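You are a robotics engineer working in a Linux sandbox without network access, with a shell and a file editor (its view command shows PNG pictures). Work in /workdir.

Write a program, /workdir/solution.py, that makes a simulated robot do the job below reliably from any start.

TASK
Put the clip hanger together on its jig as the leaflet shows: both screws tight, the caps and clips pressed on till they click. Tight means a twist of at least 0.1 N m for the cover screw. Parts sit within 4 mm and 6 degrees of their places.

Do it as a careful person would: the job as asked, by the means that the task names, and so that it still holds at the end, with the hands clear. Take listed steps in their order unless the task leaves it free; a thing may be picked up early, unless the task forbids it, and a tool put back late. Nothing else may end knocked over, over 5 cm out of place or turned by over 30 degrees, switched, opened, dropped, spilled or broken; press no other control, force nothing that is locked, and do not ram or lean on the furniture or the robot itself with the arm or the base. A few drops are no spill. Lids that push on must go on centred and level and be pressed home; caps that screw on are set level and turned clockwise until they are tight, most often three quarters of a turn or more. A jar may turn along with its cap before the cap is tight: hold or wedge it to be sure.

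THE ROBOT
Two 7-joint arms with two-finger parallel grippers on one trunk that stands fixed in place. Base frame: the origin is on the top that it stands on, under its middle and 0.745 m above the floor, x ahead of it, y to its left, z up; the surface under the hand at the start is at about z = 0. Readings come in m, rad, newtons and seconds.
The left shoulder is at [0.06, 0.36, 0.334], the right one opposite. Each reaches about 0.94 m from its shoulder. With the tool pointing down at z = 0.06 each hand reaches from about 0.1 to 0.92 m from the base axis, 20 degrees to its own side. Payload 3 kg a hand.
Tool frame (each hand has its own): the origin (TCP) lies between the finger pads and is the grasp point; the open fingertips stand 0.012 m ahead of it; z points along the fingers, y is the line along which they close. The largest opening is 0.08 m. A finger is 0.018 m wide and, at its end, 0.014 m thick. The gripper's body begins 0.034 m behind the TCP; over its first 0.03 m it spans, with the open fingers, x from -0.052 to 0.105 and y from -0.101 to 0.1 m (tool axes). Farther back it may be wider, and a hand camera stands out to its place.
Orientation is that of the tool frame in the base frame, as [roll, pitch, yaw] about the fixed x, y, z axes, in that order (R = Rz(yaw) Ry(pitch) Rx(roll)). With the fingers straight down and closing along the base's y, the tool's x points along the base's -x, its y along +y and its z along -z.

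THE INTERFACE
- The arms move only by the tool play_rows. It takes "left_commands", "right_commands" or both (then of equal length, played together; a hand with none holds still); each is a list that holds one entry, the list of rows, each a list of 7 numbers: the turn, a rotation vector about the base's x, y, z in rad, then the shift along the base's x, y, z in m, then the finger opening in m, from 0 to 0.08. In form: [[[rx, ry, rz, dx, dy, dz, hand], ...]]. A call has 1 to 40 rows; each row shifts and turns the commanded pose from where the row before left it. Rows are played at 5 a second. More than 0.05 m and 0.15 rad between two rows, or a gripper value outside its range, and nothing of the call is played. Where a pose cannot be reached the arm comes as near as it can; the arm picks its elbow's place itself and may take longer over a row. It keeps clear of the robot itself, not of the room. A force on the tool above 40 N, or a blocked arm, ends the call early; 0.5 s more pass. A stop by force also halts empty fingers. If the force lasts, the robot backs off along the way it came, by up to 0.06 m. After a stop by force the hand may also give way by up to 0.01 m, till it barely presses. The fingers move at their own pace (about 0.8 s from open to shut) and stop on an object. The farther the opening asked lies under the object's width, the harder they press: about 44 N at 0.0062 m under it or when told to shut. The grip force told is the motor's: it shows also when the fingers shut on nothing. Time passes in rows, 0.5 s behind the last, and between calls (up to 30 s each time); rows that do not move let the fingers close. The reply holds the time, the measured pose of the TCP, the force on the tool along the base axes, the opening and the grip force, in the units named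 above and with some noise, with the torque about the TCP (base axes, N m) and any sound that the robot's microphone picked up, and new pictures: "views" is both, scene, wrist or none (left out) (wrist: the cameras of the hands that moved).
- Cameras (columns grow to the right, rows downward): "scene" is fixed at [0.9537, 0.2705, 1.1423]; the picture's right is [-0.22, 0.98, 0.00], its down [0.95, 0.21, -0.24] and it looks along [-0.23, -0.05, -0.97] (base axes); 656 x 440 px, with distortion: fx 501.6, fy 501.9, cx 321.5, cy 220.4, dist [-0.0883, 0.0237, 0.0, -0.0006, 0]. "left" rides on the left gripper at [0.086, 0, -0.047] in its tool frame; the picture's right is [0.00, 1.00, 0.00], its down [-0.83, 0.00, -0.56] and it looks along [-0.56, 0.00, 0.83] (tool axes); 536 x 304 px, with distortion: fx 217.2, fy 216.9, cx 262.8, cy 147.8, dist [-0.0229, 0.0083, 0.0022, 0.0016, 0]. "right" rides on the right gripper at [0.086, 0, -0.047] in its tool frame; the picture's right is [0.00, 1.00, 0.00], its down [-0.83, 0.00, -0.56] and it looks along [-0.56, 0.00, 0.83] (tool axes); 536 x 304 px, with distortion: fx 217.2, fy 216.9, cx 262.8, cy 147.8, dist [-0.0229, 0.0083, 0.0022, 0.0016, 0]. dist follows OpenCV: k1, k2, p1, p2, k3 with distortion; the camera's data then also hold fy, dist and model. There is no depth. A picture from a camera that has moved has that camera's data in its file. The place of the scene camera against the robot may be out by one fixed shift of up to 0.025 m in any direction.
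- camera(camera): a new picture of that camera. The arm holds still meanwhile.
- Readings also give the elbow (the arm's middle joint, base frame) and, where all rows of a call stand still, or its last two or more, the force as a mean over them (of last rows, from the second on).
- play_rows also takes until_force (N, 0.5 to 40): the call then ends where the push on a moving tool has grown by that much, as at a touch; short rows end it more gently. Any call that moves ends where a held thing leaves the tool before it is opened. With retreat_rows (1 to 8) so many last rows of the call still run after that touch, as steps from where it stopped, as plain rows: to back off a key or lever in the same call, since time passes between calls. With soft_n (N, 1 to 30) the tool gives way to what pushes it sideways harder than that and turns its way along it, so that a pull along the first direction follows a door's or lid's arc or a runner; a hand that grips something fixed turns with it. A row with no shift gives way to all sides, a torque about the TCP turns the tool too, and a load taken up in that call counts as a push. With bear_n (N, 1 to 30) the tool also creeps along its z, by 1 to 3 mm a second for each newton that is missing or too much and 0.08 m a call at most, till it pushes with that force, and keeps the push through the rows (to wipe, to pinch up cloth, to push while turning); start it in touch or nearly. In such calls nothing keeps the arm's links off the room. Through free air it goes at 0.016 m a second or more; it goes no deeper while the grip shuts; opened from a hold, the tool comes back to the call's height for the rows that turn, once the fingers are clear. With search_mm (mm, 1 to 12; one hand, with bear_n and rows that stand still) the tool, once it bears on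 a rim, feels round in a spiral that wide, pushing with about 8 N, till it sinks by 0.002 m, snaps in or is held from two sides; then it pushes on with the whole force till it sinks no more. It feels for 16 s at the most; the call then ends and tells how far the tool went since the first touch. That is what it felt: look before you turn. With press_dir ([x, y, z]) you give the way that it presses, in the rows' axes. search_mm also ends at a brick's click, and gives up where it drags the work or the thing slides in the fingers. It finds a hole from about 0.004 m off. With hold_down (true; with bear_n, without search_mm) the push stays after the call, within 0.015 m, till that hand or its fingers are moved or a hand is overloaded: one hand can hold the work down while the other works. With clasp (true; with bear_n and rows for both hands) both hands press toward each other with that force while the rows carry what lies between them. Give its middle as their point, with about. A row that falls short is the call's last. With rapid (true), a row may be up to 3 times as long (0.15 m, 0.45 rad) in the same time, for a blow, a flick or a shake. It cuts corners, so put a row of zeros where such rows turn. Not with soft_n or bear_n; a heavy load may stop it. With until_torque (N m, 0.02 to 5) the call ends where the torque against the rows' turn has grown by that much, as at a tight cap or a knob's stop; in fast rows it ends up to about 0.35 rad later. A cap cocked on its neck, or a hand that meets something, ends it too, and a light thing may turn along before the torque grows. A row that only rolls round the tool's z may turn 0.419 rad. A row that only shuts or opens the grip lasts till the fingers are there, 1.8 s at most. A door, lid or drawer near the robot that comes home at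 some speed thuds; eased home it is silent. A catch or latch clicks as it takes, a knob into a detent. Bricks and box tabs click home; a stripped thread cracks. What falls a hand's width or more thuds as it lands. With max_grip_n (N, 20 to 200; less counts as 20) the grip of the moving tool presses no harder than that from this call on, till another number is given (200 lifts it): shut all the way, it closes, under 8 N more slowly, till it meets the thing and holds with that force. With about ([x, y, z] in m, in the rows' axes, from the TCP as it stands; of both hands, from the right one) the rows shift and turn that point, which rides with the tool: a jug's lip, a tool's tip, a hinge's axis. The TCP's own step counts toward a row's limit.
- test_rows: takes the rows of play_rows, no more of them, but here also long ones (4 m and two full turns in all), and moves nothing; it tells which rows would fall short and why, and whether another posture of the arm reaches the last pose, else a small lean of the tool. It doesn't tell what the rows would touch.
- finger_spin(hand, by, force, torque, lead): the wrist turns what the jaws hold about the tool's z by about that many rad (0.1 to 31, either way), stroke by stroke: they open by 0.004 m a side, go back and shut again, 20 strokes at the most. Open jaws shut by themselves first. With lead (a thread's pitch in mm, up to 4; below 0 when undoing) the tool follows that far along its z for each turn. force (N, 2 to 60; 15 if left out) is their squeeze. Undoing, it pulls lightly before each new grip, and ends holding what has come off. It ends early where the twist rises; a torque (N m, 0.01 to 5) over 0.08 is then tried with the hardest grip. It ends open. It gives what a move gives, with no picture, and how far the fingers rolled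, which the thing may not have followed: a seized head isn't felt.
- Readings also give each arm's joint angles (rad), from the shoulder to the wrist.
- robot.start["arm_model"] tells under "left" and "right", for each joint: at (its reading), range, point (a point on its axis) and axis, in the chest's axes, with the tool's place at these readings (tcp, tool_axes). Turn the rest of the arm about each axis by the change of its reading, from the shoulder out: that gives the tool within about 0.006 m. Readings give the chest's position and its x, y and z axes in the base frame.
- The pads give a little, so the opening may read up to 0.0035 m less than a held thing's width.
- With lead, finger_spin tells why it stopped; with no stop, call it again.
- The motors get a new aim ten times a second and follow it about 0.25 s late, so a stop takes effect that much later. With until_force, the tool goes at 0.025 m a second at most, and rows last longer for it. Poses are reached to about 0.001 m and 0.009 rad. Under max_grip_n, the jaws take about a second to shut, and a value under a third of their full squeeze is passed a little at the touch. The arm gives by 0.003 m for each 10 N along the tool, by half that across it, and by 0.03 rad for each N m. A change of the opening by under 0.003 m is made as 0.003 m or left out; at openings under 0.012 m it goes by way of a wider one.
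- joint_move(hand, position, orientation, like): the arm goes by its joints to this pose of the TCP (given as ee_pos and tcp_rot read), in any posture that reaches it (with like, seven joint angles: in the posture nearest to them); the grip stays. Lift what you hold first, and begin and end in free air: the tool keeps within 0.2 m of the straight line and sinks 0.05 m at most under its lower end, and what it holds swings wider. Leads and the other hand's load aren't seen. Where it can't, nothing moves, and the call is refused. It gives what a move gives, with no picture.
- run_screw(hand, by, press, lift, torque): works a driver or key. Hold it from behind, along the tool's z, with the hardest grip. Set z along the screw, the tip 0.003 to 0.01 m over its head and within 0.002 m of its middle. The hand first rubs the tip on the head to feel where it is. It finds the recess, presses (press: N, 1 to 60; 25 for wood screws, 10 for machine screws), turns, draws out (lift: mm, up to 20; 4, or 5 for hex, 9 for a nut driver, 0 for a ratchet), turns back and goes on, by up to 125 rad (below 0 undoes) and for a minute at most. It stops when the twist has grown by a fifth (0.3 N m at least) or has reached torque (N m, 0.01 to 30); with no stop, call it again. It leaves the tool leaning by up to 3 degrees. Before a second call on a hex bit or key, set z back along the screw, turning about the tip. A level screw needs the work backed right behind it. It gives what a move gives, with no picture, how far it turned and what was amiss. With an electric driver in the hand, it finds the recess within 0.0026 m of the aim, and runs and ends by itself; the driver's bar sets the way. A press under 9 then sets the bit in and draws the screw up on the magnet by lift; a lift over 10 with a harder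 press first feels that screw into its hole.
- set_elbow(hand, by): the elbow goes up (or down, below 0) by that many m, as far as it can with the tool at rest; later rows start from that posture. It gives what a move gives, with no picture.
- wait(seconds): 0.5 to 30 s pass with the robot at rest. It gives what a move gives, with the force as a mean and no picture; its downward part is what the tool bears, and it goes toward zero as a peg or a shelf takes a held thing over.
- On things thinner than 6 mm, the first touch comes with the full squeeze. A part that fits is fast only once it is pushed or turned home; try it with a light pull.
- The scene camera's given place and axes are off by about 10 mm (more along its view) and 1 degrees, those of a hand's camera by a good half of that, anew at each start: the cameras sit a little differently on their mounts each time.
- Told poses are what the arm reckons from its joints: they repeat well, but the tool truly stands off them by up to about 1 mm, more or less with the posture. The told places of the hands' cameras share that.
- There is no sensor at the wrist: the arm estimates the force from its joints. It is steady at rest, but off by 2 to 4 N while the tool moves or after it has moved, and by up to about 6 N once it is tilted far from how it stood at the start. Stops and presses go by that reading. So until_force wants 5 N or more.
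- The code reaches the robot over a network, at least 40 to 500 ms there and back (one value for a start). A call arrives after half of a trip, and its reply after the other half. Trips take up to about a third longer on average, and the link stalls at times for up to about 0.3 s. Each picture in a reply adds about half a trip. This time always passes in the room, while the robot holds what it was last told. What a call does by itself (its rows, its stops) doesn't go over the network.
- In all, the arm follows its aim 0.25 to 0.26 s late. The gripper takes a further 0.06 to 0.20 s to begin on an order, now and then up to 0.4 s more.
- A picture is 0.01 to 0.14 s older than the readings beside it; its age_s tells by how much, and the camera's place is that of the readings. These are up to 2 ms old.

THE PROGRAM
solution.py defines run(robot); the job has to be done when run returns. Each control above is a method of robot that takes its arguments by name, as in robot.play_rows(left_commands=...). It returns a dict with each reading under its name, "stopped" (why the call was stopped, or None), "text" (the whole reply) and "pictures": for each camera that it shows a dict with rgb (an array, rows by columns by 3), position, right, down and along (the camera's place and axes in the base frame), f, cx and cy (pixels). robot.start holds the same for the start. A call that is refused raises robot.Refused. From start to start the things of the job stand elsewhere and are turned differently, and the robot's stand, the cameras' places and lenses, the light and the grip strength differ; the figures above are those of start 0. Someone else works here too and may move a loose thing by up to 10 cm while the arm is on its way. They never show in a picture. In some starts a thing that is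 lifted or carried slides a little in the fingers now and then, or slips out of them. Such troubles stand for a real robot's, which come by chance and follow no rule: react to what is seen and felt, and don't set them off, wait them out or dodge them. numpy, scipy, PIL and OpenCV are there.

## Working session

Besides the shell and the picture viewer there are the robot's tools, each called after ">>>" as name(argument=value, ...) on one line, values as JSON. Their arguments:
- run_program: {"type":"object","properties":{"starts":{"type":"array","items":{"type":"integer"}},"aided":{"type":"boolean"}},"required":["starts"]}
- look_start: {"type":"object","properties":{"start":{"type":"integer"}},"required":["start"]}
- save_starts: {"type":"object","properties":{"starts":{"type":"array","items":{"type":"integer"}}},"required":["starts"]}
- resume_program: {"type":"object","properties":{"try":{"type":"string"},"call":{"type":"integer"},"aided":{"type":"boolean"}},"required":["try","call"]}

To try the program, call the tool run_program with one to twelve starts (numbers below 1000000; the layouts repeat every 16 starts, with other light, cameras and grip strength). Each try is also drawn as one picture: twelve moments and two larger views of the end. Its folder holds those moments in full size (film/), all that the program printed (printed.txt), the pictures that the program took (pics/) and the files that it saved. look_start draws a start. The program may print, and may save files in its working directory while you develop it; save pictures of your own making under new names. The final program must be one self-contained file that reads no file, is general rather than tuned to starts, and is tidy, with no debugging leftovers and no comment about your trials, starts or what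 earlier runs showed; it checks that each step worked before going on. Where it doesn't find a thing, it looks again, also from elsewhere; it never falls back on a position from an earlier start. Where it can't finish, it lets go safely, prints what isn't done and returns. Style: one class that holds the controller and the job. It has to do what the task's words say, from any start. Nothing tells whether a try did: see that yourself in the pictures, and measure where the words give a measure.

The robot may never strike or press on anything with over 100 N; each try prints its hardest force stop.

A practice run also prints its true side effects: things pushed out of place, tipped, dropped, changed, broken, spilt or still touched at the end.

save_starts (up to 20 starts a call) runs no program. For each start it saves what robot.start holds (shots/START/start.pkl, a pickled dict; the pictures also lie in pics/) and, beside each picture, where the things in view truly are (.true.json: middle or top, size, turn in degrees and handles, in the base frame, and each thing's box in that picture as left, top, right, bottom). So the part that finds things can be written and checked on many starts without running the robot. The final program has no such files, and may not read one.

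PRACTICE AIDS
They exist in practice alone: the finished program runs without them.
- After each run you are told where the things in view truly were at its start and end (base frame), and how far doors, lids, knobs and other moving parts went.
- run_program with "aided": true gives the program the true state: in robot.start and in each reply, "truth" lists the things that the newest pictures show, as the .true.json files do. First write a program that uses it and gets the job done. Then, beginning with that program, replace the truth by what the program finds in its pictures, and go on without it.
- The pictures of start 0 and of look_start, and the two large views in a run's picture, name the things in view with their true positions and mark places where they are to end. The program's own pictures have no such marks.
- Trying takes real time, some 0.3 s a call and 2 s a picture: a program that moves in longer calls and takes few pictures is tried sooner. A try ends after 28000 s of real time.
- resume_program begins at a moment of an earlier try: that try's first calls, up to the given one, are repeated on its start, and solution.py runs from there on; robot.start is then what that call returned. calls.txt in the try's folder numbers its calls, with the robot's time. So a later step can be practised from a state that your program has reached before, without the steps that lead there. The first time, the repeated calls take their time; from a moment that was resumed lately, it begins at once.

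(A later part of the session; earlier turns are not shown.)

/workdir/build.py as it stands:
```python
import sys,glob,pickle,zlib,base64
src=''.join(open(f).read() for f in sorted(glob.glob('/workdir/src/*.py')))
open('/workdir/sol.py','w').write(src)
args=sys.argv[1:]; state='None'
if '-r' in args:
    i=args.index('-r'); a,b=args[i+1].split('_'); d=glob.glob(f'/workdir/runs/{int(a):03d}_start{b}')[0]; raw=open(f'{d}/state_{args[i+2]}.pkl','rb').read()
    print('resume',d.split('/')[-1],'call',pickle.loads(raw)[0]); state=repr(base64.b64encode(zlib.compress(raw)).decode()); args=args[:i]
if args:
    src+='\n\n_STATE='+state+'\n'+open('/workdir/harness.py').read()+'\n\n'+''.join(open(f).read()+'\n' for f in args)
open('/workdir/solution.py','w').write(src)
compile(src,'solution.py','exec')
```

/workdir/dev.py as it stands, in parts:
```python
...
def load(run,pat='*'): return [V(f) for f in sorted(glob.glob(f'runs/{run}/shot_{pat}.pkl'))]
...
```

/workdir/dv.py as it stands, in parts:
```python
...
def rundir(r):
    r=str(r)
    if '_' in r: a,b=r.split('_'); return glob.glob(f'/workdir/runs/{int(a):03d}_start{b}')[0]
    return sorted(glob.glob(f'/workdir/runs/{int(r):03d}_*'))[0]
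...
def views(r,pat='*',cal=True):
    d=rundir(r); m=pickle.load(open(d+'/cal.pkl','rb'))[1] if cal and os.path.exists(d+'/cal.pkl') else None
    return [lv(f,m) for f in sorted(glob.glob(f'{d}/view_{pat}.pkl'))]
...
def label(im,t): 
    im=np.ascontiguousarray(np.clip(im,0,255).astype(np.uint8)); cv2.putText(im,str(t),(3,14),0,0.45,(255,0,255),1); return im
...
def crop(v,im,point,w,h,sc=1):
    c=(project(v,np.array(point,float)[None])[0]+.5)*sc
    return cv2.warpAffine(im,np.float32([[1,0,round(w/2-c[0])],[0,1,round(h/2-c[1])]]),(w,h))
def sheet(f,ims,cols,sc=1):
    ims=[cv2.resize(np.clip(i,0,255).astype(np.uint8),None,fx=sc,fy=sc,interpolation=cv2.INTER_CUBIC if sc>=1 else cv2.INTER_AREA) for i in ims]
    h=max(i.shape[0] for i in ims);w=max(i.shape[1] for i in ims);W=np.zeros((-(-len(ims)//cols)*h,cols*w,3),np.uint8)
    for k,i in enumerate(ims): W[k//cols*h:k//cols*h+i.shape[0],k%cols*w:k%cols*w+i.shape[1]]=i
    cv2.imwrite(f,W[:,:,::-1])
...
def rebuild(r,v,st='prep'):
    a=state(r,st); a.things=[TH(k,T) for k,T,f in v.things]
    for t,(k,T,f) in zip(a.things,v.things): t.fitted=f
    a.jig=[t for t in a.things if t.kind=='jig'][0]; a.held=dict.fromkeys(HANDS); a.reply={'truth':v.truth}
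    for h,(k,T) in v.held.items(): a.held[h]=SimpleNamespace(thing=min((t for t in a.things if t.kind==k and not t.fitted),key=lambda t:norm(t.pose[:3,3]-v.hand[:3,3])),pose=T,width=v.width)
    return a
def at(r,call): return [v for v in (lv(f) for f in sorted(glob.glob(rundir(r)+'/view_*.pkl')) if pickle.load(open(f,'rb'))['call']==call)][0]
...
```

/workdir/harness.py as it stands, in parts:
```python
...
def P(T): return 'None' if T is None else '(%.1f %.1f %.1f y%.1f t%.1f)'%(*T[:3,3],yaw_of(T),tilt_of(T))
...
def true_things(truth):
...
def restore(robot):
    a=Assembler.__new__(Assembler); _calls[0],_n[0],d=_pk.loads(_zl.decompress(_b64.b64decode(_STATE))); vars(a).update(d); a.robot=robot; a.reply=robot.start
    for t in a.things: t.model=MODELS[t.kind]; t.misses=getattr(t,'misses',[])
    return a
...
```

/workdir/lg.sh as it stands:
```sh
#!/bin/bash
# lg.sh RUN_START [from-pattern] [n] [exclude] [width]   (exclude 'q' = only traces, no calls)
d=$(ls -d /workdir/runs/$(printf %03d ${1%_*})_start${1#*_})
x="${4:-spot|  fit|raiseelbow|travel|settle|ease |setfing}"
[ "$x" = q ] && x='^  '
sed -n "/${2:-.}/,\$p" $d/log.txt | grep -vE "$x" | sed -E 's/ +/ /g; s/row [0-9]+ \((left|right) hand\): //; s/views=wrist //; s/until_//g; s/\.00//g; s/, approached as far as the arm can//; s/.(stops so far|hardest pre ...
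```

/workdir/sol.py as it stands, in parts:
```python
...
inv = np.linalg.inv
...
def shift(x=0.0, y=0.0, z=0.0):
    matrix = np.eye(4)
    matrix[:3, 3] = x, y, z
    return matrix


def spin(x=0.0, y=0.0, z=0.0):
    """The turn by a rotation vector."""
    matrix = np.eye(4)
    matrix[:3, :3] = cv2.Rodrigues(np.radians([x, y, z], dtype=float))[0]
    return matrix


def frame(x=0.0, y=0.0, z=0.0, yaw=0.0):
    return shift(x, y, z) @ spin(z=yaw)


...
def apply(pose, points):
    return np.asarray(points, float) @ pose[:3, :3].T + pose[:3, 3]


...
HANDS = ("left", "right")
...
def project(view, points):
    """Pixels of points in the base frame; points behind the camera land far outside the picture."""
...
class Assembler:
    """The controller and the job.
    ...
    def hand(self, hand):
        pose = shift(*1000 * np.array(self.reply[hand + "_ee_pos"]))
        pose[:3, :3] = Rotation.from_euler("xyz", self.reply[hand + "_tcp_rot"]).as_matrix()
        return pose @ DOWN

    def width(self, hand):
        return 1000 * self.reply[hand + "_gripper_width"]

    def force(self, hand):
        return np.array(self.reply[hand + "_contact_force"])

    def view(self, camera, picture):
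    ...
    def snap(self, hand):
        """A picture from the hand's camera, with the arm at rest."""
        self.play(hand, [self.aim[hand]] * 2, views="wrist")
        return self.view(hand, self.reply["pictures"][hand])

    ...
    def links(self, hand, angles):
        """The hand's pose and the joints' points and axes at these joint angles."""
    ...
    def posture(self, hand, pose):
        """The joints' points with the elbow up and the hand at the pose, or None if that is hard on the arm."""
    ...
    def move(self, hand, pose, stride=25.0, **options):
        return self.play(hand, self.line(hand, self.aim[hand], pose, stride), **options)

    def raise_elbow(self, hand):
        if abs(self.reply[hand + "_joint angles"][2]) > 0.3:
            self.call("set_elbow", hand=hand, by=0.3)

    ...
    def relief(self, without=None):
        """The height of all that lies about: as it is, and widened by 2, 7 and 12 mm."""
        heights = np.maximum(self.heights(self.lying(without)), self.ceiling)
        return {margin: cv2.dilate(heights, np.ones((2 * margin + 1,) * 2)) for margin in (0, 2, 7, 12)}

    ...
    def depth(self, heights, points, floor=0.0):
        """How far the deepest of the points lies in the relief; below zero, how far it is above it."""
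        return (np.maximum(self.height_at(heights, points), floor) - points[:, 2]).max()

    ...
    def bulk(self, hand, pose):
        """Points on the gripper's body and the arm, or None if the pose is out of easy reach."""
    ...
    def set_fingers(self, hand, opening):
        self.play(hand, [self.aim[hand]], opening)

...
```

>>> resume_program(try="036_start228", call=373, aided=true)

```text
start 228: the program ran to its end; ended at 920 s after 11 calls; force stops 0; side effects: hg screw0 is still touched; picture: runs/038_start228/film.png
truly, at the start (base frame, m): pinned yoke middle [0.788, -0.081, 0.012], turned 18.0 degrees; brass hook middle [0.603, -0.342, 0.005], turned -151.0 degrees; left hanger arm middle [0.824, 0.091, 0.017], turned -94.0 degrees; right hanger arm middle [0.723, 0.436, 0.017], turned 14.0 degrees; yoke cover middle [0.585, -0.165, 0.021], turned -180.0 degrees; cranked trouser bar middle [0.65, 0.52, 0.008], turned 180.0 degrees; cover screw middle [0.582, -0.06, 0.004], turned -54.0 degrees; cover screw middle [0.684, -0.159, 0.012], turned -58.0 degrees; domed cap middle [0.687, -0.065, 0.008], turned -89.0 degrees; trouser clip middle [0.359, 0.377, 0.007], turned -28.0 degrees; domed cap middle [0.596, 0.418, 0.008], turned 148.0 degrees; trouser clip middle [0.719, 0.703, 0.007], turned 59.0 degrees; fittings board middle [0.667, -0.205, 0.009], turned 90.0 degrees; stubby screwdriver middle [0.667, 0.601, 0.052], turned -65.0 degrees; screwdriver stand middle [0.667, 0.603, 0.019], turned 119.0 degrees; leaflet middle [0.308, 0.056, 0.133], turned 88.0 degrees
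truly, at the end (base frame, m): pinned yoke middle [0.665, 0.17, 0.024], turned 90.0 degrees; brass hook middle [0.62, 0.17, 0.023], turned 91.0 degrees; left hanger arm middle [0.694, 0.074, 0.033], turned 90.0 degrees; right hanger arm middle [0.693, 0.267, 0.033], turned 90.0 degrees; yoke cover middle [0.665, 0.17, 0.033], turned -89.0 degrees; cranked trouser bar middle [0.65, 0.52, 0.008], turned 180.0 degrees; cover screw middle [0.666, 0.193, 0.036], turned 26.0 degrees; cover screw middle [0.685, -0.159, 0.012], turned -18.0 degrees; domed cap middle [0.687, -0.065, 0.008], turned -89.0 degrees; trouser clip middle [0.359, 0.377, 0.007], turned -28.0 degrees; domed cap middle [0.596, 0.418, 0.008], turned 148.0 degrees; trouser clip middle [0.719, 0.703, 0.007], turned 59.0 degrees; leaflet middle [0.308, 0.056, 0.133], turned 88.0 degrees; fittings board middle [0.667, -0.205, 0.009], turned 90.0 degrees; stubby screwdriver middle [0.667, 0.601, 0.052], turned -65.0 degrees; screwdriver stand middle [0.667, 0.603, 0.019], turned 119.0 degrees
now [664. 195.  36.] 31 -177.0 (666.2 195.1 54.5 y-15.2 t0.1) w20.1
None 3.002
spun [666. 194.  37.] 25 22.0 (664.9 195.5 54.6 y172.5 t0.3) w16.3
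the grip shut on nothing 0.873
spun [666. 193.  36.] 29 26.0 (665.5 194.3 57.9 y-117.8 t0.3) w0.0
the jaws are shut, and hold nothing 0.0
spun [666. 193.  36.] 29 26.0 (665.5 194.3 57.9 y-117.8 t0.3) w0.0
the jaws are shut, and hold nothing 0.0
spun [666. 193.  36.] 29 26.0 (665.5 194.3 57.9 y-117.8 t0.3) w0.0
the jaws are shut, and hold nothing 0.0
spun [666. 193.  36.] 29 26.0 (665.5 194.3 57.9 y-117.8 t0.3) w0.0
```

```bash
cd /workdir; cat > x_scr.py <<'E'
def run(robot):
    a=restore(robot); h='left'; a.aim={x:a.hand(x) for x in HANDS}; a.opening[h]=a.width(h)
    def show(tag):
        v=a.snap(h)
        for k,T,p,t in true_things(a.reply.get('truth')):
            if k=='screw' and abs(p[0]-665)<90 and abs(p[1]-170)<90: print(tag,p.round(1),t['tilt'],t['yaw'],P(a.hand(h)),'w%.1f'%a.width(h))
    show('now')
    a.opening[h]=0; a.move(h,frame(666.2,194.2,69,-15.3)); show('shut')
    a.move(h,frame(666.1,195.2,60.3,-15.3)); show('over')
    for z in (58,57,56,55,54):
        a.move(h,frame(666.1,195.2,z,-15.3)); show(str(a.force(h)))
E
python3 build.py x_scr.py -r 36_228 cover; sed -n 358,372p runs/036_start228/calls.txt | cut -c1-200
```

```text
resume 036_start228 call 307
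358 854.0 s play_rows
359 855.2 s set_elbow
360 857.4 s play_rows
361 859.5 s play_rows
362 863.2 s play_rows
363 864.2 s play_rows
364 865.1 s play_rows
365 866.5 s play_rows
366 867.9 s play_rows
367 870.1 s play_rows
368 872.4 s play_rows
369 874.3 s play_rows
370 875.2 s play_rows
371 876.2 s play_rows
372 877.4 s play_rows
```

>>> resume_program(try="036_start228", call=365, aided=true)

```text
start 228: the program ran to its end; ended at 885 s after 15 calls; force stops 0; side effects: hg screw0 is still touched; picture: runs/039_start228/film.png
truly, at the start (base frame, m): pinned yoke middle [0.788, -0.081, 0.012], turned 18.0 degrees; brass hook middle [0.603, -0.342, 0.005], turned -151.0 degrees; left hanger arm middle [0.824, 0.091, 0.017], turned -94.0 degrees; right hanger arm middle [0.723, 0.436, 0.017], turned 14.0 degrees; yoke cover middle [0.585, -0.165, 0.021], turned -180.0 degrees; cranked trouser bar middle [0.65, 0.52, 0.008], turned 180.0 degrees; cover screw middle [0.582, -0.06, 0.004], turned -54.0 degrees; cover screw middle [0.684, -0.159, 0.012], turned -58.0 degrees; domed cap middle [0.687, -0.065, 0.008], turned -89.0 degrees; trouser clip middle [0.359, 0.377, 0.007], turned -28.0 degrees; domed cap middle [0.596, 0.418, 0.008], turned 148.0 degrees; trouser clip middle [0.719, 0.703, 0.007], turned 59.0 degrees; fittings board middle [0.667, -0.205, 0.009], turned 90.0 degrees; stubby screwdriver middle [0.667, 0.601, 0.052], turned -65.0 degrees; screwdriver stand middle [0.667, 0.603, 0.019], turned 119.0 degrees; leaflet middle [0.308, 0.056, 0.133], turned 88.0 degrees
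truly, at the end (base frame, m): pinned yoke middle [0.666, 0.17, 0.024], turned 90.0 degrees; brass hook middle [0.621, 0.17, 0.023], turned 90.0 degrees; left hanger arm middle [0.694, 0.074, 0.033], turned 90.0 degrees; right hanger arm middle [0.694, 0.267, 0.033], turned 90.0 degrees; yoke cover middle [0.666, 0.17, 0.033], turned -90.0 degrees; cranked trouser bar middle [0.65, 0.52, 0.008], turned 180.0 degrees; cover screw middle [0.665, 0.195, 0.036], turned -178.0 degrees; cover screw middle [0.685, -0.159, 0.012], turned -18.0 degrees; domed cap middle [0.687, -0.065, 0.008], turned -89.0 degrees; trouser clip middle [0.359, 0.377, 0.007], turned -28.0 degrees; domed cap middle [0.596, 0.418, 0.008], turned 148.0 degrees; trouser clip middle [0.719, 0.703, 0.007], turned 59.0 degrees; leaflet middle [0.308, 0.056, 0.133], turned 88.0 degrees; fittings board middle [0.667, -0.205, 0.009], turned 90.0 degrees; stubby screwdriver middle [0.667, 0.601, 0.052], turned -65.0 degrees; screwdriver stand middle [0.667, 0.603, 0.019], turned 119.0 degrees
now [664. 195.  36.] 32 -177.0 (665.4 195.2 60.2 y-15.3 t0.4) w21.7
shut [664. 195.  36.] 32 -177.0 (666.6 194.2 68.8 y-15.3 t0.2) w0.0
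over [664. 195.  36.] 32 -177.0 (666.4 195.6 60.0 y-15.3 t0.2) w0.0
[ 1.6 -1.3  0.8] [664. 195.  36.] 31 -177.0 (666.5 195.4 58.0 y-15.3 t0.2) w0.0
[ 1.4 -0.7  2.1] [664. 195.  36.] 31 -177.0 (666.6 195.3 57.7 y-15.3 t0.2) w0.0
[ 0.8 -0.6  4.8] [664. 195.  36.] 31 -177.0 (666.8 195.3 57.5 y-15.3 t0.2) w0.0
[ 1.9 -0.7  6.4] [664. 195.  36.] 31 -177.0 (666.6 195.3 57.5 y-15.2 t0.3) w0.0
[-0.8 -0.6 12. ] [665. 195.  36.] 30 -178.0 (667.2 195.0 57.1 y-15.8 t0.2) w0.0
```

```bash
cd /workdir; cat > x_scr.py <<'E'
def run(robot):
    a=restore(robot); h='left'; a.aim={x:a.hand(x) for x in HANDS}; a.opening[h]=a.width(h)
    def show(tag):
        v=a.snap(h)
        for k,T,p,t in true_things(a.reply.get('truth')):
            if k=='screw' and abs(p[0]-665)<90 and abs(p[1]-170)<90: print(tag,p.round(1),t['tilt'],t['yaw'],P(a.hand(h)),'w%.1f'%a.width(h))
    show('now')
    a.move(h,shift(z=30)@a.aim[h],10); show('up')
E
python3 build.py x_scr.py -r 36_228 cover
```

```text
resume 036_start228 call 307
```

>>> resume_program(try="036_start228", call=356, aided=true)

```text
start 228: the program ran to its end; ended at 853 s after 3 calls; force stops 0; side effects: none; picture: runs/040_start228/film.png
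truly, at the start (base frame, m): pinned yoke middle [0.788, -0.081, 0.012], turned 18.0 degrees; brass hook middle [0.603, -0.342, 0.005], turned -151.0 degrees; left hanger arm middle [0.824, 0.091, 0.017], turned -94.0 degrees; right hanger arm middle [0.723, 0.436, 0.017], turned 14.0 degrees; yoke cover middle [0.585, -0.165, 0.021], turned -180.0 degrees; cranked trouser bar middle [0.65, 0.52, 0.008], turned 180.0 degrees; cover screw middle [0.582, -0.06, 0.004], turned -54.0 degrees; cover screw middle [0.684, -0.159, 0.012], turned -58.0 degrees; domed cap middle [0.687, -0.065, 0.008], turned -89.0 degrees; trouser clip middle [0.359, 0.377, 0.007], turned -28.0 degrees; domed cap middle [0.596, 0.418, 0.008], turned 148.0 degrees; trouser clip middle [0.719, 0.703, 0.007], turned 59.0 degrees; fittings board middle [0.667, -0.205, 0.009], turned 90.0 degrees; stubby screwdriver middle [0.667, 0.601, 0.052], turned -65.0 degrees; screwdriver stand middle [0.667, 0.603, 0.019], turned 119.0 degrees; leaflet middle [0.308, 0.056, 0.133], turned 88.0 degrees
truly, at the end (base frame, m): pinned yoke middle [0.665, 0.17, 0.024], turned 90.0 degrees; brass hook middle [0.621, 0.17, 0.023], turned 90.0 degrees; left hanger arm middle [0.694, 0.074, 0.033], turned 90.0 degrees; right hanger arm middle [0.694, 0.267, 0.033], turned 90.0 degrees; yoke cover middle [0.666, 0.17, 0.033], turned -90.0 degrees; cranked trouser bar middle [0.65, 0.52, 0.008], turned 180.0 degrees; cover screw middle [0.664, 0.195, 0.036], turned -177.0 degrees; cover screw middle [0.685, -0.159, 0.012], turned -18.0 degrees; domed cap middle [0.687, -0.065, 0.008], turned -89.0 degrees; trouser clip middle [0.359, 0.377, 0.007], turned -28.0 degrees; domed cap middle [0.596, 0.418,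 0.008], turned 148.0 degrees; trouser clip middle [0.719, 0.703, 0.007], turned 59.0 degrees; leaflet middle [0.308, 0.056, 0.133], turned 88.0 degrees; stubby screwdriver middle [0.667, 0.601, 0.052], turned -65.0 degrees; screwdriver stand middle [0.667, 0.603, 0.019], turned 119.0 degrees; fittings board middle [0.667, -0.205, 0.009], turned 90.0 degrees
now [664. 195.  36.] 31 -177.0 (662.0 201.7 50.1 y-60.3 t29.1) w15.6
up [664. 195.  36.] 31 -177.0 (661.5 202.2 79.7 y-60.3 t29.1) w15.6
```

```bash
cd /workdir; cat > x_scr.py <<'E'
def run(robot):
    a=restore(robot); h='left'; a.aim={x:a.hand(x) for x in HANDS}; a.opening[h]=a.width(h)
    def show(tag):
        v=a.snap(h)
        for k,T,p,t in true_things(a.reply.get('truth')):
            if k=='screw' and abs(p[0]-665)<90 and abs(p[1]-170)<90: print(tag,p.round(1),t['tilt'],t['yaw'],P(a.hand(h)),'w%.1f'%a.width(h),a.force(h).round())
    a.move(h,shift(z=30)@a.aim[h],10)
    a.move(h,frame(665.7,195,69,-15),opening=28); a.raise_elbow(h); a.move(h,frame(665.7,195,50.5,-15),4); show('start')
    for yaw in (-15,-105,-15,-105):
        a.move(h,frame(665.7,195,50.5,yaw)); a.set_fingers(h,0); show('shut%d'%yaw)
        a.set_fingers(h,24); show('open')
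E
python3 build.py x_scr.py -r 36_228 cover
```

```text
resume 036_start228 call 307
```

>>> resume_program(try="036_start228", call=356, aided=true)

```text
start 228: the program ran to its end; ended at 889 s after 25 calls; force stops 0; side effects: none; picture: runs/041_start228/film.png
truly, at the start (base frame, m): pinned yoke middle [0.788, -0.081, 0.012], turned 18.0 degrees; brass hook middle [0.603, -0.342, 0.005], turned -151.0 degrees; left hanger arm middle [0.824, 0.091, 0.017], turned -94.0 degrees; right hanger arm middle [0.723, 0.436, 0.017], turned 14.0 degrees; yoke cover middle [0.585, -0.165, 0.021], turned -180.0 degrees; cranked trouser bar middle [0.65, 0.52, 0.008], turned 180.0 degrees; cover screw middle [0.582, -0.06, 0.004], turned -54.0 degrees; cover screw middle [0.684, -0.159, 0.012], turned -58.0 degrees; domed cap middle [0.687, -0.065, 0.008], turned -89.0 degrees; trouser clip middle [0.359, 0.377, 0.007], turned -28.0 degrees; domed cap middle [0.596, 0.418, 0.008], turned 148.0 degrees; trouser clip middle [0.719, 0.703, 0.007], turned 59.0 degrees; fittings board middle [0.667, -0.205, 0.009], turned 90.0 degrees; stubby screwdriver middle [0.667, 0.601, 0.052], turned -65.0 degrees; screwdriver stand middle [0.667, 0.603, 0.019], turned 119.0 degrees; leaflet middle [0.308, 0.056, 0.133], turned 88.0 degrees
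truly, at the end (base frame, m): pinned yoke middle [0.665, 0.17, 0.024], turned 90.0 degrees; brass hook middle [0.621, 0.17, 0.023], turned 90.0 degrees; left hanger arm middle [0.694, 0.074, 0.033], turned 90.0 degrees; right hanger arm middle [0.694, 0.267, 0.033], turned 90.0 degrees; yoke cover middle [0.666, 0.17, 0.033], turned -90.0 degrees; cranked trouser bar middle [0.65, 0.52, 0.008], turned 180.0 degrees; cover screw middle [0.665, 0.195, 0.037], turned -176.0 degrees; cover screw middle [0.685, -0.159, 0.012], turned -18.0 degrees; domed cap middle [0.687, -0.065, 0.008], turned -89.0 degrees; trouser clip middle [0.359, 0.377, 0.007], turned -28.0 degrees; domed cap middle [0.596, 0.418, 0.008], turned 148.0 degrees; trouser clip middle [0.719, 0.703, 0.007], turned 59.0 degrees; leaflet middle [0.308, 0.056, 0.133], turned 88.0 degrees; fittings board middle [0.667, -0.205, 0.009], turned 90.0 degrees; screwdriver stand middle [0.667, 0.603, 0.019], turned 119.0 degrees; stubby screwdriver middle [0.667, 0.601, 0.052], turned -65.0 degrees
start [664. 195.  36.] 31 -177.0 (665.0 194.9 50.3 y-14.9 t0.1) w27.4 [-1. -1.  3.]
shut-15 [664. 194.  37.] 26 -176.0 (665.0 194.9 50.3 y-14.9 t0.1) w9.5 [-1. -1.  3.]
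open [664. 195.  36.] 31 -173.0 (665.0 194.9 50.3 y-14.9 t0.1) w24.3 [-1. -1.  3.]
shut-105 [666. 195.  37.] 20 -179.0 (665.2 194.6 50.2 y-104.8 t0.2) w9.5 [-0. -0.  0.]
open [665. 195.  37.] 27 -179.0 (665.2 194.6 50.2 y-104.8 t0.2) w23.6 [-0. -0.  0.]
shut-15 [664. 194.  37.] 26 -178.0 (665.7 194.5 50.8 y-14.7 t0.1) w9.5 [0. 1. 2.]
open [665. 195.  36.] 31 -174.0 (665.7 194.5 50.7 y-14.7 t0.1) w24.3 [0. 0. 1.]
shut-105 [666. 195.  37.] 23 -178.0 (665.1 194.5 50.6 y-104.8 t0.2) w9.5 [ 2. -2. -0.]
open [665. 195.  37.] 28 -176.0 (665.1 194.5 50.5 y-104.8 t0.2) w23.6 [ 2. -2. -0.]
```

```bash
cd /workdir; cat > x_scr.py <<'E'
def run(robot):
    a=restore(robot); h='left'; a.aim={x:a.hand(x) for x in HANDS}; a.opening[h]=a.width(h)
    def show(tag):
        v=a.snap(h)
        for k,T,p,t in true_things(a.reply.get('truth')):
            if k=='screw' and abs(p[0]-665)<120 and abs(p[1]-170)<120: print(tag,p.round(1),t['tilt'],t['yaw'],P(a.hand(h)),'w%.1f'%a.width(h),a.force(h).round())
    show('now'); a.move(h,shift(z=30)@a.aim[h],10); show('up')
    a.move(h,frame(720,150,130,-15)@spin(y=20),opening=80); show('far')
E
python3 build.py x_scr.py -r 36_232 screw1
```

```text
resume 036_start232 call 392
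```

>>> resume_program(try="036_start232", call=438, aided=true)

```text
start 232: the program ran to its end; ended at 1058 s after 5 calls; force stops 0; side effects: none; picture: runs/042_start232/film.png
truly, at the start (base frame, m): pinned yoke middle [0.797, -0.156, 0.02], turned -101.0 degrees; brass hook middle [0.482, -0.006, 0.005], turned -177.0 degrees; left hanger arm middle [0.802, 0.041, 0.017], turned 62.0 degrees; right hanger arm middle [0.701, 0.416, 0.017], turned 27.0 degrees; yoke cover middle [0.585, -0.165, 0.021], turned -180.0 degrees; cranked trouser bar middle [0.65, 0.52, 0.008], turned 180.0 degrees; cover screw middle [0.734, -0.303, 0.004], turned 90.0 degrees; cover screw middle [0.555, -0.077, 0.004], turned 15.0 degrees; domed cap middle [0.627, -0.328, 0.008], turned 13.0 degrees; trouser clip middle [0.683, 0.6, 0.007], turned 132.0 degrees; domed cap middle [0.437, 0.387, 0.008], turned -28.0 degrees; trouser clip middle [0.559, 0.69, 0.007], turned 47.0 degrees; stubby screwdriver middle [0.478, 0.603, 0.052], turned -91.0 degrees; screwdriver stand middle [0.479, 0.605, 0.019], turned 92.0 degrees; fittings board middle [0.668, -0.205, 0.009], turned 90.0 degrees; leaflet middle [0.298, 0.218, 0.133], turned 87.0 degrees
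truly, at the end (base frame, m):
```

```bash
cd /workdir; cat runs/042_start232/log.txt | cut -c1-200 | tail; cat runs/042_start232/printed.txt; python3 dv.py 42 2 1.2 '*'
```

```text
   #393 1051s show l  views=wrist (660.4 151.9 50.0 y-60.0 t28.9) w15.6 F [-0.  1. -0.] q0.3/533  
   #394 1052s run l   (659.9 151.4 80.5 y-60.1 t28.9) w15.6 F [ 1.  2. -1.] q0.2/551  
   #395 1053s show l  views=wrist (659.9 151.4 80.2 y-60.0 t28.9) w15.6 F [ 0.  2. -1.] q0.2/551  
   #396 1056s run l   (719.4 149.4 130.6 y-15.1 t19.6) w80.1 F [-0. -0.  0.] q-0.4/456  
   #397 1058s show l  views=wrist (719.9 149.5 130.6 y-15.1 t19.8) w80.1 F [-0. -0. -0.] q-0.4/454  
```

View /workdir/v/a.png

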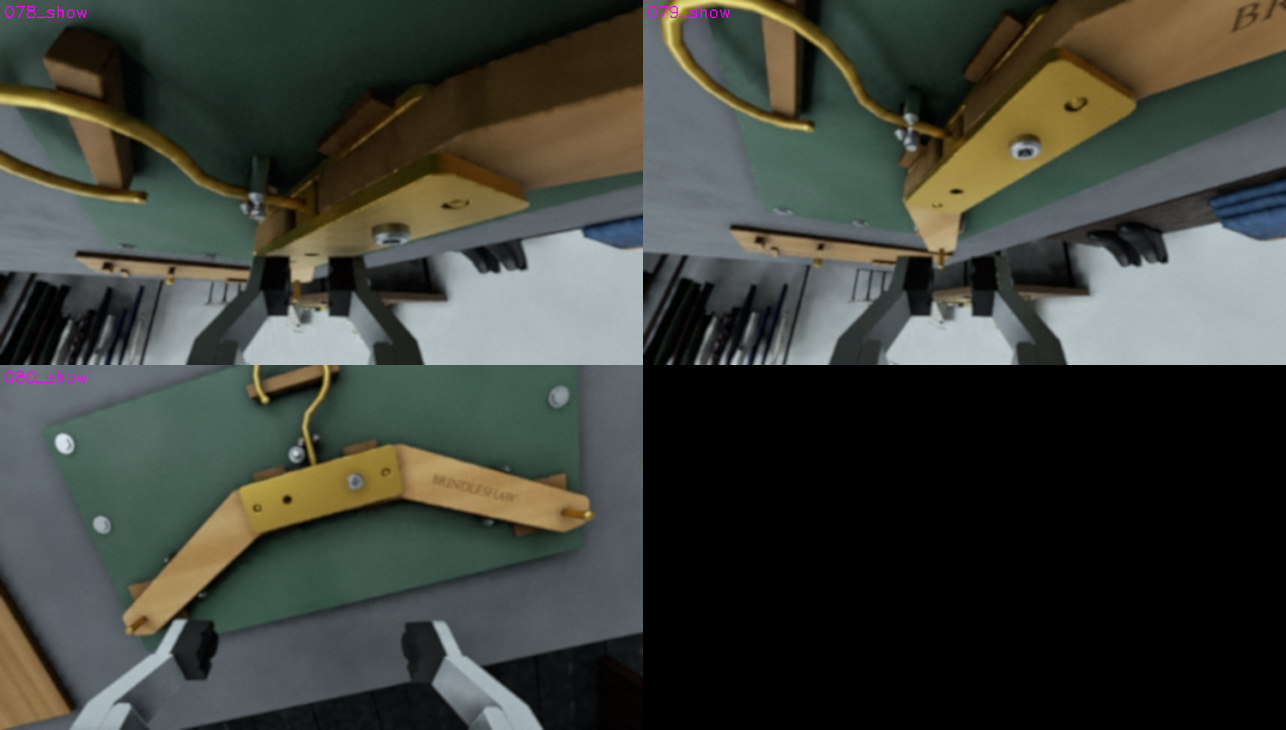

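```bash
cd /workdir; cat > x_scr.py <<'E'
def run(robot):
    a=restore(robot); h='left'; a.aim={x:a.hand(x) for x in HANDS}; a.opening[h]=0
    def show(tag):
        v=a.snap(h); print(tag,[(p.round(1),t['tilt'],t['yaw']) for k,T,p,t in true_things(a.reply.get('truth')) if k=='screw'],P(a.hand(h)),'w%.1f'%a.width(h),a.force(h).round())
    show('now'); a.move(h,shift(z=10)@a.aim[h],3); show('up')
E
python3 build.py x_scr.py -r 36_232 screw1
```

```text
resume 036_start232 call 392
```

>>> resume_program(try="036_start232", call=437, aided=true)

```text
start 232: the program ran to its end; ended at 1052 s after 3 calls; force stops 0; side effects: hg screw0 is still touched; picture: runs/043_start232/film.png
truly, at the start (base frame, m): pinned yoke middle [0.797, -0.156, 0.02], turned -101.0 degrees; brass hook middle [0.482, -0.006, 0.005], turned -177.0 degrees; left hanger arm middle [0.802, 0.041, 0.017], turned 62.0 degrees; right hanger arm middle [0.701, 0.416, 0.017], turned 27.0 degrees; yoke cover middle [0.585, -0.165, 0.021], turned -180.0 degrees; cranked trouser bar middle [0.65, 0.52, 0.008], turned 180.0 degrees; cover screw middle [0.734, -0.303, 0.004], turned 90.0 degrees; cover screw middle [0.555, -0.077, 0.004], turned 15.0 degrees; domed cap middle [0.627, -0.328, 0.008], turned 13.0 degrees; trouser clip middle [0.683, 0.6, 0.007], turned 132.0 degrees; domed cap middle [0.437, 0.387, 0.008], turned -28.0 degrees; trouser clip middle [0.559, 0.69, 0.007], turned 47.0 degrees; stubby screwdriver middle [0.478, 0.603, 0.052], turned -91.0 degrees; screwdriver stand middle [0.479, 0.605, 0.019], turned 92.0 degrees; fittings board middle [0.668, -0.205, 0.009], turned 90.0 degrees; leaflet middle [0.298, 0.218, 0.133], turned 87.0 degrees
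truly, at the end (base frame, m): pinned yoke middle [0.665, 0.17, 0.024], turned -90.0 degrees; brass hook middle [0.62, 0.17, 0.023], turned 90.0 degrees; left hanger arm middle [0.694, 0.073, 0.033], turned 91.0 degrees; right hanger arm middle [0.693, 0.266, 0.033], turned 90.0 degrees; yoke cover middle [0.665, 0.169, 0.033], turned 90.0 degrees; cranked trouser bar middle [0.65, 0.52, 0.008], turned 180.0 degrees; cover screw middle [0.665, 0.144, 0.049], turned 135.0 degrees; cover screw middle [0.665, 0.194, 0.032], turned 87.0 degrees; domed cap middle [0.627, -0.328, 0.008], turned 13.0 degrees; trouser clip middle [0.683, 0.6, 0.007], turned 132.0 degrees; domed cap middle [0.437, 0.387, 0.008], turned -28.0 degrees; leaflet middle [0.298, 0.218, 0.133], turned 87.0 degrees; fittings board middle [0.667, -0.205, 0.009], turned 90.0 degrees
now [(array([665., 144.,  39.]), 4, 135.0), (array([665., 194.,  32.]), 0, 87.0)] (660.4 151.9 50.0 y-60.0 t28.9) w9.5 [-0.  0.  1.]
up [(array([665., 144.,  49.]), 4, 135.0), (array([665., 194.,  32.]), 0, 87.0)] (660.2 151.7 60.1 y-60.0 t28.9) w9.5 [ 0. -0. -1.]
```

```bash
cd /workdir; python3 - <<'E'
exec(open('dv.py').read())
vs=[at('36_232',433)]+views('43')
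sheet('v/a.png',[label(crop(v,cv2.resize(v.raw,None,fx=5,fy=5,interpolation=cv2.INTER_CUBIC)*1.8,apply(v.hand,(0,0,-12)),400,360,5),v.name) for v in vs],3)
E
```

```text
(no output)
```

View /workdir/v/a.png

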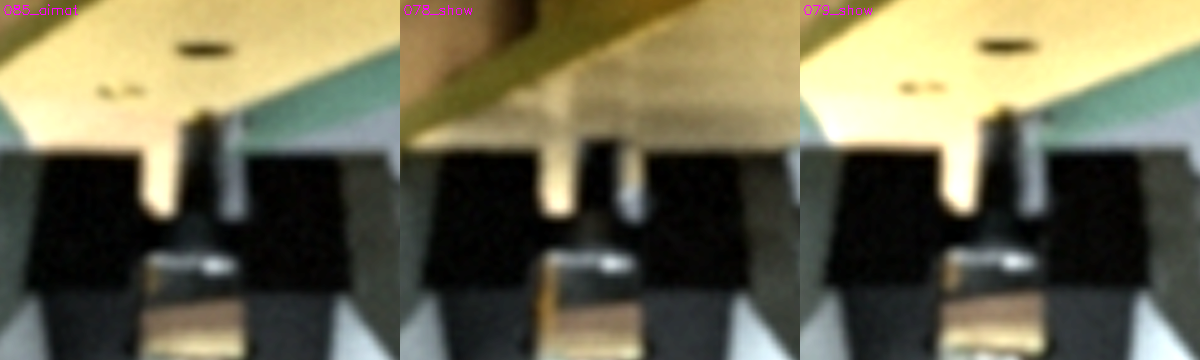

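```bash
cd /workdir; grep -E "#(27[1-4]|33[89]|34[0-3]|353) " runs/036_start227/log.txt | sed -E 's/ +/ /g' | cut -c1-330; grep -E "#(54[5-7]) " runs/036_start237/log.txt | sed -E 's/ +/ /g' | cut -c1-330; ./lg.sh 36_227 'STEP cover' 42 q 150
```

```text
 #271 740s pick l views=wrist (576.4 -90.6 56.2 y-0.3 t0.0) w47.6 F [-2. 1. -0.] q0.2/495 
 #272 742s pick l (576.9 -89.8 41.7 y-0.3 t0.0) w47.6 F [ 0. -1. 1.] q0.2/486 
 #273 745s pick l until_f=8 (573.9 -89.9 12.1 y-0.3 t0.0) w47.6 F [-0. 2. 2.] q0.2/469 {'the left forearm leant on something, up to 11 N': ''}
 #274 746s setfingers l (574.0 -89.8 12.1 y-0.3 t0.1) w33.1 F [-0. 2. 2.] q0.2/470 
 #338 915s travel l (632.2 24.8 72.3 y-119.5 t45.2) w25.2 F [-0. -1. -0.] q-0.0/487 
 #339 917s pick l views=wrist (632.0 24.8 72.1 y-119.5 t45.2) w25.2 F [-0. -1. -0.] q-0.0/487 
 #340 919s pick l (632.6 26.3 58.8 y-119.5 t45.2) w25.2 F [-1. -2. 0.] q-0.1/480 row 1 (left hand): the arm was blocked {'the left forearm leant on something, up to 41 N': ''}
 #341 921s pick l until_f=8 (632.3 25.4 40.1 y-119.4 t45.2) w25.2 F [-1. 0. 1.] q-0.1/468 row 7 (left hand): the arm was blocked {'the left forearm leant on something, up to 18 N': ''}
 #342 922s ease l (632.4 25.5 40.3 y-119.4 t45.2) w25.2 F [-1. 0. 1.] q-0.1/468 
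 #343 923s pick l (632.9 25.8 57.3 y-120.2 t44.9) w25.2 F [-1. 0. 0.] q-0.0/479 
 #353 947s pick l until_f=8 (632.6 24.7 33.8 y-119.7 t45.0) w25.2 F [-0. -2. 2.] q-0.0/464 row 8 (left hand): the arm was blocked {'the left forearm leant on something, up to 17 N': ''}
 #545 1535s pick r (450.3 162.9 47.8 y-179.9 t0.3) w29.9 F [-1. -0. -3.] q0.3/511 
 #546 1538s pick r until_f=8 (449.8 162.3 17.0 y-179.9 t0.3) w29.9 F [-1. -1. -1.] q0.3/492 {'the right forearm leant on something, up to 14 N': ''}
 #547 1539s setfingers r (449.6 162.3 16.9 y-179.9 t0.3) w15.0 F [-1. -1. 0.] q0.3/492 
STEP cover
seek [v61] cover [ 560.5 -164.6 20.5] 60 cover(560.5 -164.6 18.0 y168.1 t0.0) -> (561.3 -163.8 18.0 y167.9 t0.0) 
measure cover(560.5 -164.6 18.0 y168.1 t0.0) (561.3 -163.8 18.0 y167.9 t0.0) [v61] -> [0.98 (561.1 -164.2 18.0 y167.6 t0.0)] err [ 0.1 -0.2 -0.5] yaw 
measure cover(560.5 -164.6 18.0 y168.1 t0.0) (560.5 -164.6 18.0 y168.1 t0.0) [v61] -> [0.98 (561.1 -164.2 18.0 y167.6 t0.0)] err [ 0.1 -0.2 -0.5] yaw 
inspect right cover(561.1 -164.2 18.0 y167.6 t0.0) -> [v61] 
measure cover(561.1 -164.2 18.0 y167.6 t0.0) (561.1 -164.2 18.0 y167.6 t0.0) [v62] -> [0.92 (560.9 -164.5 18.0 y167.6 t0.0)] err [-0.1 -0.5 -0.5] yaw 
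measure cover(561.1 -164.2 18.0 y167.6 t0.0) (560.9 -164.5 18.0 y167.6 t0.0) [v61 v62] -> [0.91 (561.0 -164.4 18.0 y167.5 t0.0)] err [ 0. -0.4 -0.5] y
pick right cover(561.0 -164.4 18.0 y167.5 t0.0) {pose=(0.0 0.0 12.5 y0.0 t0.0) opening=48 cost=0.57} [v61] -> True 
put_down right (575.0 -89.2 0.0 y-180.0 t0.0) -> None 
ferry right [(664.6 171.4 30.0 y90.0 t0.0) (664.6 171.4 30.0 y-90.0 t0.0)] -> None 
seek [v63] cover [575.1 -90.2 4.8] 60 cover(575.1 -90.3 2.3 y179.9 t0.3) -> (574.9 -89.5 0.0 y0.0 t0.0) 
measure cover(575.1 -90.3 2.3 y179.9 t0.3) (574.9 -89.5 0.0 y0.0 t0.0) [v63] -> [0.89 (574.6 -89.2 -0.0 y-0.1 t0.0)] err [-0.4 0.8 -0.5] yaw -0.1 tilt
measure cover(575.1 -90.3 2.3 y179.9 t0.3) (575.1 -90.3 2.3 y179.9 t0.3) [v63] -> [0.89 (574.6 -89.2 -0.0 y179.9 t0.0)] err [-0.4 0.8 -0.5] yaw -0.1 t
inspect left cover(574.6 -89.2 -0.0 y-0.1 t0.0) -> [v63] 
measure cover(574.6 -89.2 -0.0 y-0.1 t0.0) (574.6 -89.2 -0.0 y-0.1 t0.0) [v64] -> [0.94 (574.9 -89.0 -0.0 y-0.2 t0.0)] err [-0.1 1. -0.5] yaw -0.2 til
measure cover(574.6 -89.2 -0.0 y-0.1 t0.0) (574.9 -89.0 -0.0 y-0.2 t0.0) [v63 v64] -> [0.88 (574.7 -89.1 0.0 y-0.2 t0.0)] err [-0.3 0.9 -0.5] yaw -0.2
pick left cover(574.7 -89.1 0.0 y-0.2 t0.0) {pose=(0.0 0.0 12.5 y0.0 t0.0) opening=48 cost=0.57} [v63] -> True 
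take cover [(664.6 171.4 30.0 y90.0 t0.0) (664.6 171.4 30.0 y-90.0 t0.0)] -> [left (664.6 171.4 30.0 y-90.0 t0.0)] 
aim_at left (664.6 171.4 30.0 y-90.0 t0.0) -> (664.0 171.0 41.7 y-90.3 t0.3) 
aim_at left (664.6 171.4 30.0 y-90.0 t0.0) -> (664.1 170.7 41.8 y-90.2 t0.3) 
lower left (664.1 170.7 41.8 y-90.2 t0.3) 4 -> 0.44 
insert left (664.6 171.4 30.0 y-90.0 t0.0) 5 -> True 
check left cover(664.3 171.5 30.0 y-90.1 t0.0) (664.6 171.4 30.0 y-90.0 t0.0) -> True cover[-0.1 -0.2 0. 0. -0. -0.1]
STATE cover 290
STEP screw1
seek [v68 v69] screw [ 775.5 -356.4 4.3] 60 screw(768.3 -356.4 2.2 y0.0 t74.0) -> (766.3 -354.4 2.2 y0.0 t74.0) 
measure screw(768.3 -356.4 2.2 y0.0 t74.0) (766.3 -354.4 2.2 y0.0 t74.0) [v68 v69] -> [0.64 (764.9 -350.9 2.2 y-24.0 t74.0)] err [ 0.5 -0.9 0.3] yaw 0
measure screw(768.3 -356.4 2.2 y0.0 t74.0) (768.3 -356.4 2.2 y0.0 t74.0) [v68 v69] -> [0.63 (764.9 -350.9 2.2 y-24.0 t74.0)] err [ 0.5 -0.9 0.3] yaw 0
inspect right screw(764.9 -350.9 2.2 y-24.0 t74.0) -> [v68 v69] 
measure screw(764.9 -350.9 2.2 y-24.0 t74.0) (764.9 -350.9 2.2 y-24.0 t74.0) [v70] -> [0.63 (764.7 -351.1 2.2 y-18.0 t74.0)] err [ 0.5 -0.4 0.3] yaw 0
measure screw(764.9 -350.9 2.2 y-24.0 t74.0) (764.7 -351.1 2.2 y-18.0 t74.0) [v68 v69 v70] -> [0.62 (764.9 -350.9 2.2 y-24.0 t74.0)] err [ 0.5 -0.9 0.
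pick right screw(764.9 -350.9 2.2 y-24.0 t74.0) {pose=(-7.1 0.0 12.6 y0.0 t74.0) opening=25 cost=1.57} [v68 v69] -> True 
put_down right (658.6 37.1 14.2 y-120.0 t74.0) -> None 
ferry right [(664.6 195.4 31.2 y90.0 t0.0) (664.6 195.4 31.2 y120.0 t0.0) (664.6 195.4 31.2 y150.0 t0.0) (664.6 195.4 31.2 y180.0 t0.0) (664.6 195.4 3
seek [v71 v72] screw [825.1 -5.9 4.3] 60 screw(817.9 -5.9 2.2 y0.0 t74.0) -> (817.9 -4.9 2.2 y0.0 t74.0) 
measure screw(817.9 -5.9 2.2 y0.0 t74.0) (817.9 -4.9 2.2 y0.0 t74.0) [v71 v72] -> [0.65 (830.2 -15.1 2.2 y111.0 t74.0)] err [ 0.6 -0.4 0.3] yaw 0.0 ti
measure screw(817.9 -5.9 2.2 y0.0 t74.0) (817.9 -5.9 2.2 y0.0 t74.0) [v71 v72] -> [0.65 (830.2 -15.1 2.2 y111.0 t74.0)] err [ 0.6 -0.4 0.3] yaw 0.0 ti
inspect right screw(830.2 -15.1 2.2 y111.0 t74.0) -> [v71 v72] 
measure screw(830.2 -15.1 2.2 y111.0 t74.0) (830.2 -15.1 2.2 y111.0 t74.0) [v73] -> [0.68 (829.6 -15.9 2.2 y102.0 t74.0)] err [ 1.1 -0.9 0.3] yaw 0.0 
measure screw(830.2 -15.1 2.2 y111.0 t74.0) (829.6 -15.9 2.2 y102.0 t74.0) [v71 v72 v73] -> [0.64 (829.9 -15.3 2.2 y105.0 t74.0)] err [ 1.1 -0.4 0.3] 
pick right screw(829.9 -15.3 2.2 y105.0 t74.0) {pose=(-10.1 -0.6 10.4 y74.9 t75.0) opening=31 cost=4.57} [v71 v72] -> True 
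put_down right (638.6 37.1 14.2 y-120.0 t74.0) -> None 
```

```bash
cd /workdir; cat > t31.py <<'E'
exec(open('dv.py').read())
for r,c,h,pose in (('36_227',271,'left',frame(573.9,-89.9,12.1,-0.3)),('36_237',545,'right',frame(449.8,162.3,17,-179.9))):
    v=[x for x in views(r,'*pick') if abs(x.call-c)<3][0]; a=rebuild(r,v)
    print(r,[ (k,P(T)) for k,T,f in v.things if k in('leaflet','screwdriver')])
    for f in sorted(glob.glob(rundir(r)+'/view_0[0-2]*.pkl')):
        t=[x for x in true_things(pickle.load(open(f,'rb'))['truth']) if x[0]=='leaflet']
        if t: print(' true',P(t[0][1]),t[0][3]['size']); break
    j=a.posture(h,pose); print(j.round())
    a.ceiling=0; rel=a.relief(); print('depth',a.depth(rel[7],a.bulk(h,pose)))
    Lf=[t for t in a.things if t.kind=='leaflet'][0]; print(apply(inv(Lf.pose),np.linspace(j[3],j[4],6)).round())
E
python3 t31.py; grep -n "elbow" runs/036_start227/calls.txt | head -2; python3 - <<'E'
import pickle
s=pickle.load(open('/workdir/shots/0/start.pkl','rb')); a=s['arm_model']['left']
for k in a: print(k,a[k])
E
```

```text
36_227 [('leaflet', '(461.3 176.4 0.0 y105.5 t0.0)'), ('screwdriver', '(416.6 594.0 0.0 y0.0 t0.0)')]
 true (460.3 175.5 0.5 y106.0 t0.0) [0.42, 0.193, 0.265]
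[[ 60. 360. 334.]
 [ 60. 360. 334.]
 [243. 200. 537.]
 [282. 165. 473.]
 [508. -32. 219.]
 [508. -32. 219.]
 [574. -90. 112.]]
depth -8.338718057822689
[[  37.  175.  473.]
 [ -13.  143.  422.]
 [ -63.  110.  372.]
 [-113.   77.  321.]
 [-163.   44.  270.]
 [-213.   11.  219.]]
36_237 [('leaflet', '(400.4 231.5 0.0 y93.4 t0.0)'), ('screwdriver', '(563.9 641.8 0.0 y0.0 t0.0)')]
 true (400.9 231.0 0.5 y93.0 t0.0) [0.42, 0.193, 0.265]
[[  60. -360.  334.]
 [  60. -360.  334.]
 [ 194. -180.  556.]
 [ 229. -134.  498.]
 [ 397.   92.  224.]
 [ 397.   92.  224.]
 [ 450.  162.  117.]]
depth -5.400001525878906
[[-354.  193.  498.]
 [-311.  157.  443.]
 [-268.  121.  388.]
 [-225.   84.  334.]
 [-182.   48.  279.]
 [-139.   12.  224.]]
18:18 57.5 s set_elbow
20:20 68.8 s set_elbow
at [-0.02164, -0.08954, -0.0171, 2.12319, -0.00052, 1.1102, -0.03578]
range [[-2.86234, 2.86234], [-1.72788, 1.72788], [-2.86234, 2.86234], [0.10472, 3.03687], [-2.86234, 2.86234], [-0.57596, 3.12414], [-3.64774, 2.07694]]
point [[0.06, 0.36, 0.0], [0.06, 0.36, 0.0], [0.0318, 0.3594, 0.3148], [0.1139, 0.3626, 0.3221], [0.494, 0.3771, 0.2245], [0.494, 0.3771, 0.2245], [0.5817, 0.3804, 0.1172]]
axis [[0.0, 0.0, -1.0], [-0.0217, 0.9998, 0.0], [0.0893, 0.0019, -0.996], [-0.0387, 0.9993, -0.0015], [-0.8941, -0.0339, 0.4466], [-0.0384, 0.9993, -0.001], [0.0024, 0.0011, 1.0]]
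slides [False, False, False, False, False, False, False]
tcp [0.5815, 0.3803, 0.0172]
tool_axes [[-1.0, -0.0027, 0.0024], [-0.0027, 1.0, -0.0011], [-0.0024, -0.0011, -1.0]]
```

```bash
cd /workdir; python3 - <<'E'
exec(open('dv.py').read())
import pickle
s=pickle.load(open('shots/0/start.pkl','rb'))
class R: start=s
a=Assembler(R); v=a.view('scene',s['pictures']['scene'])
im=cv2.resize(v.rgb.astype(np.uint8),None,fx=1.6,fy=1.6,interpolation=cv2.INTER_CUBIC)
for h in HANDS:
    _,j,ax=a.links(h,np.array(s[h+'_joint angles']))
    print(h,ax[[3,5]].round(2))
    for c in np.linspace(j[3],j[4],6):
        for o,col in((0,(255,0,255)),(70,(0,255,0)),(-70,(0,255,0)),(130,(255,0,0)),(-130,(0,0,255))):
            p=project(v,(c+o*ax[5])[None])[0]; cv2.circle(im,tuple(np.int32(p*1.6)),3,col,-1)
cv2.imwrite('v/a.png',im[:,:,::-1])
E
```

```text
left [[-0.04  1.   -0.  ]
 [-0.04  1.   -0.  ]]
right [[-0.53  0.85  0.02]
 [-0.54  0.84  0.  ]]
```

View /workdir/v/a.png

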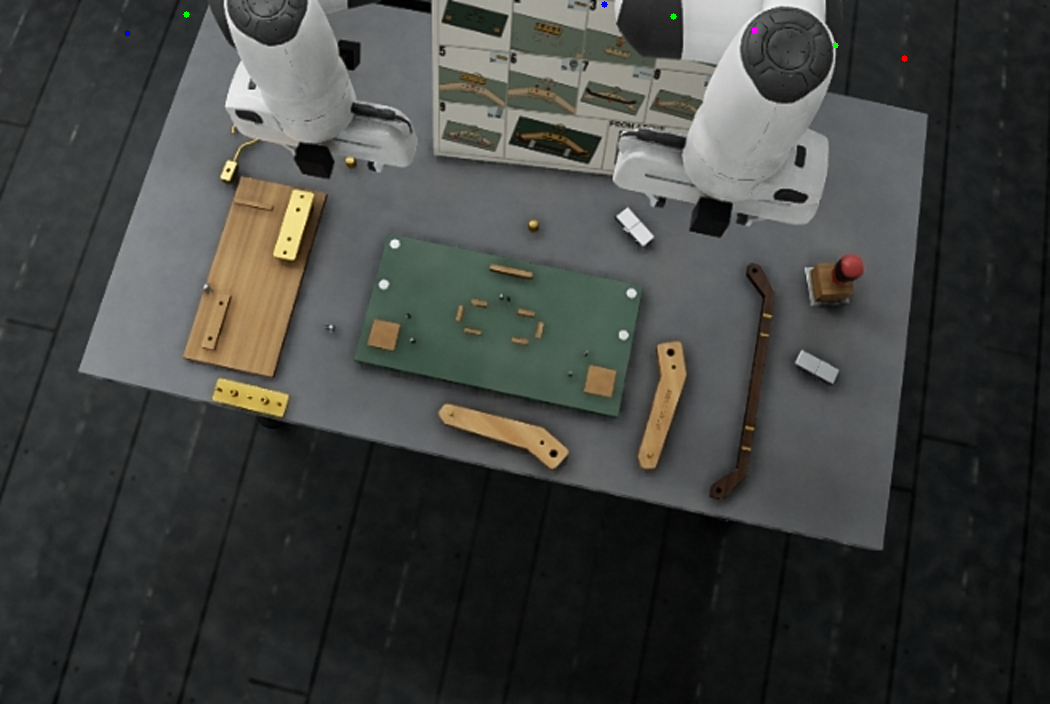

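```bash
cd /workdir; python3 - <<'E'
import cv2,glob,numpy as np
f=sorted(glob.glob('runs/036_start237/film/*.png'))
ims=[cv2.resize(cv2.imread(f[i]),(492,330),interpolation=cv2.INTER_AREA) for i in (1,2,3,5,9,10)]
cv2.imwrite('v/a.png',np.vstack([np.hstack(ims[:3]),np.hstack(ims[3:])]))
E
```

```text
(no output)
```

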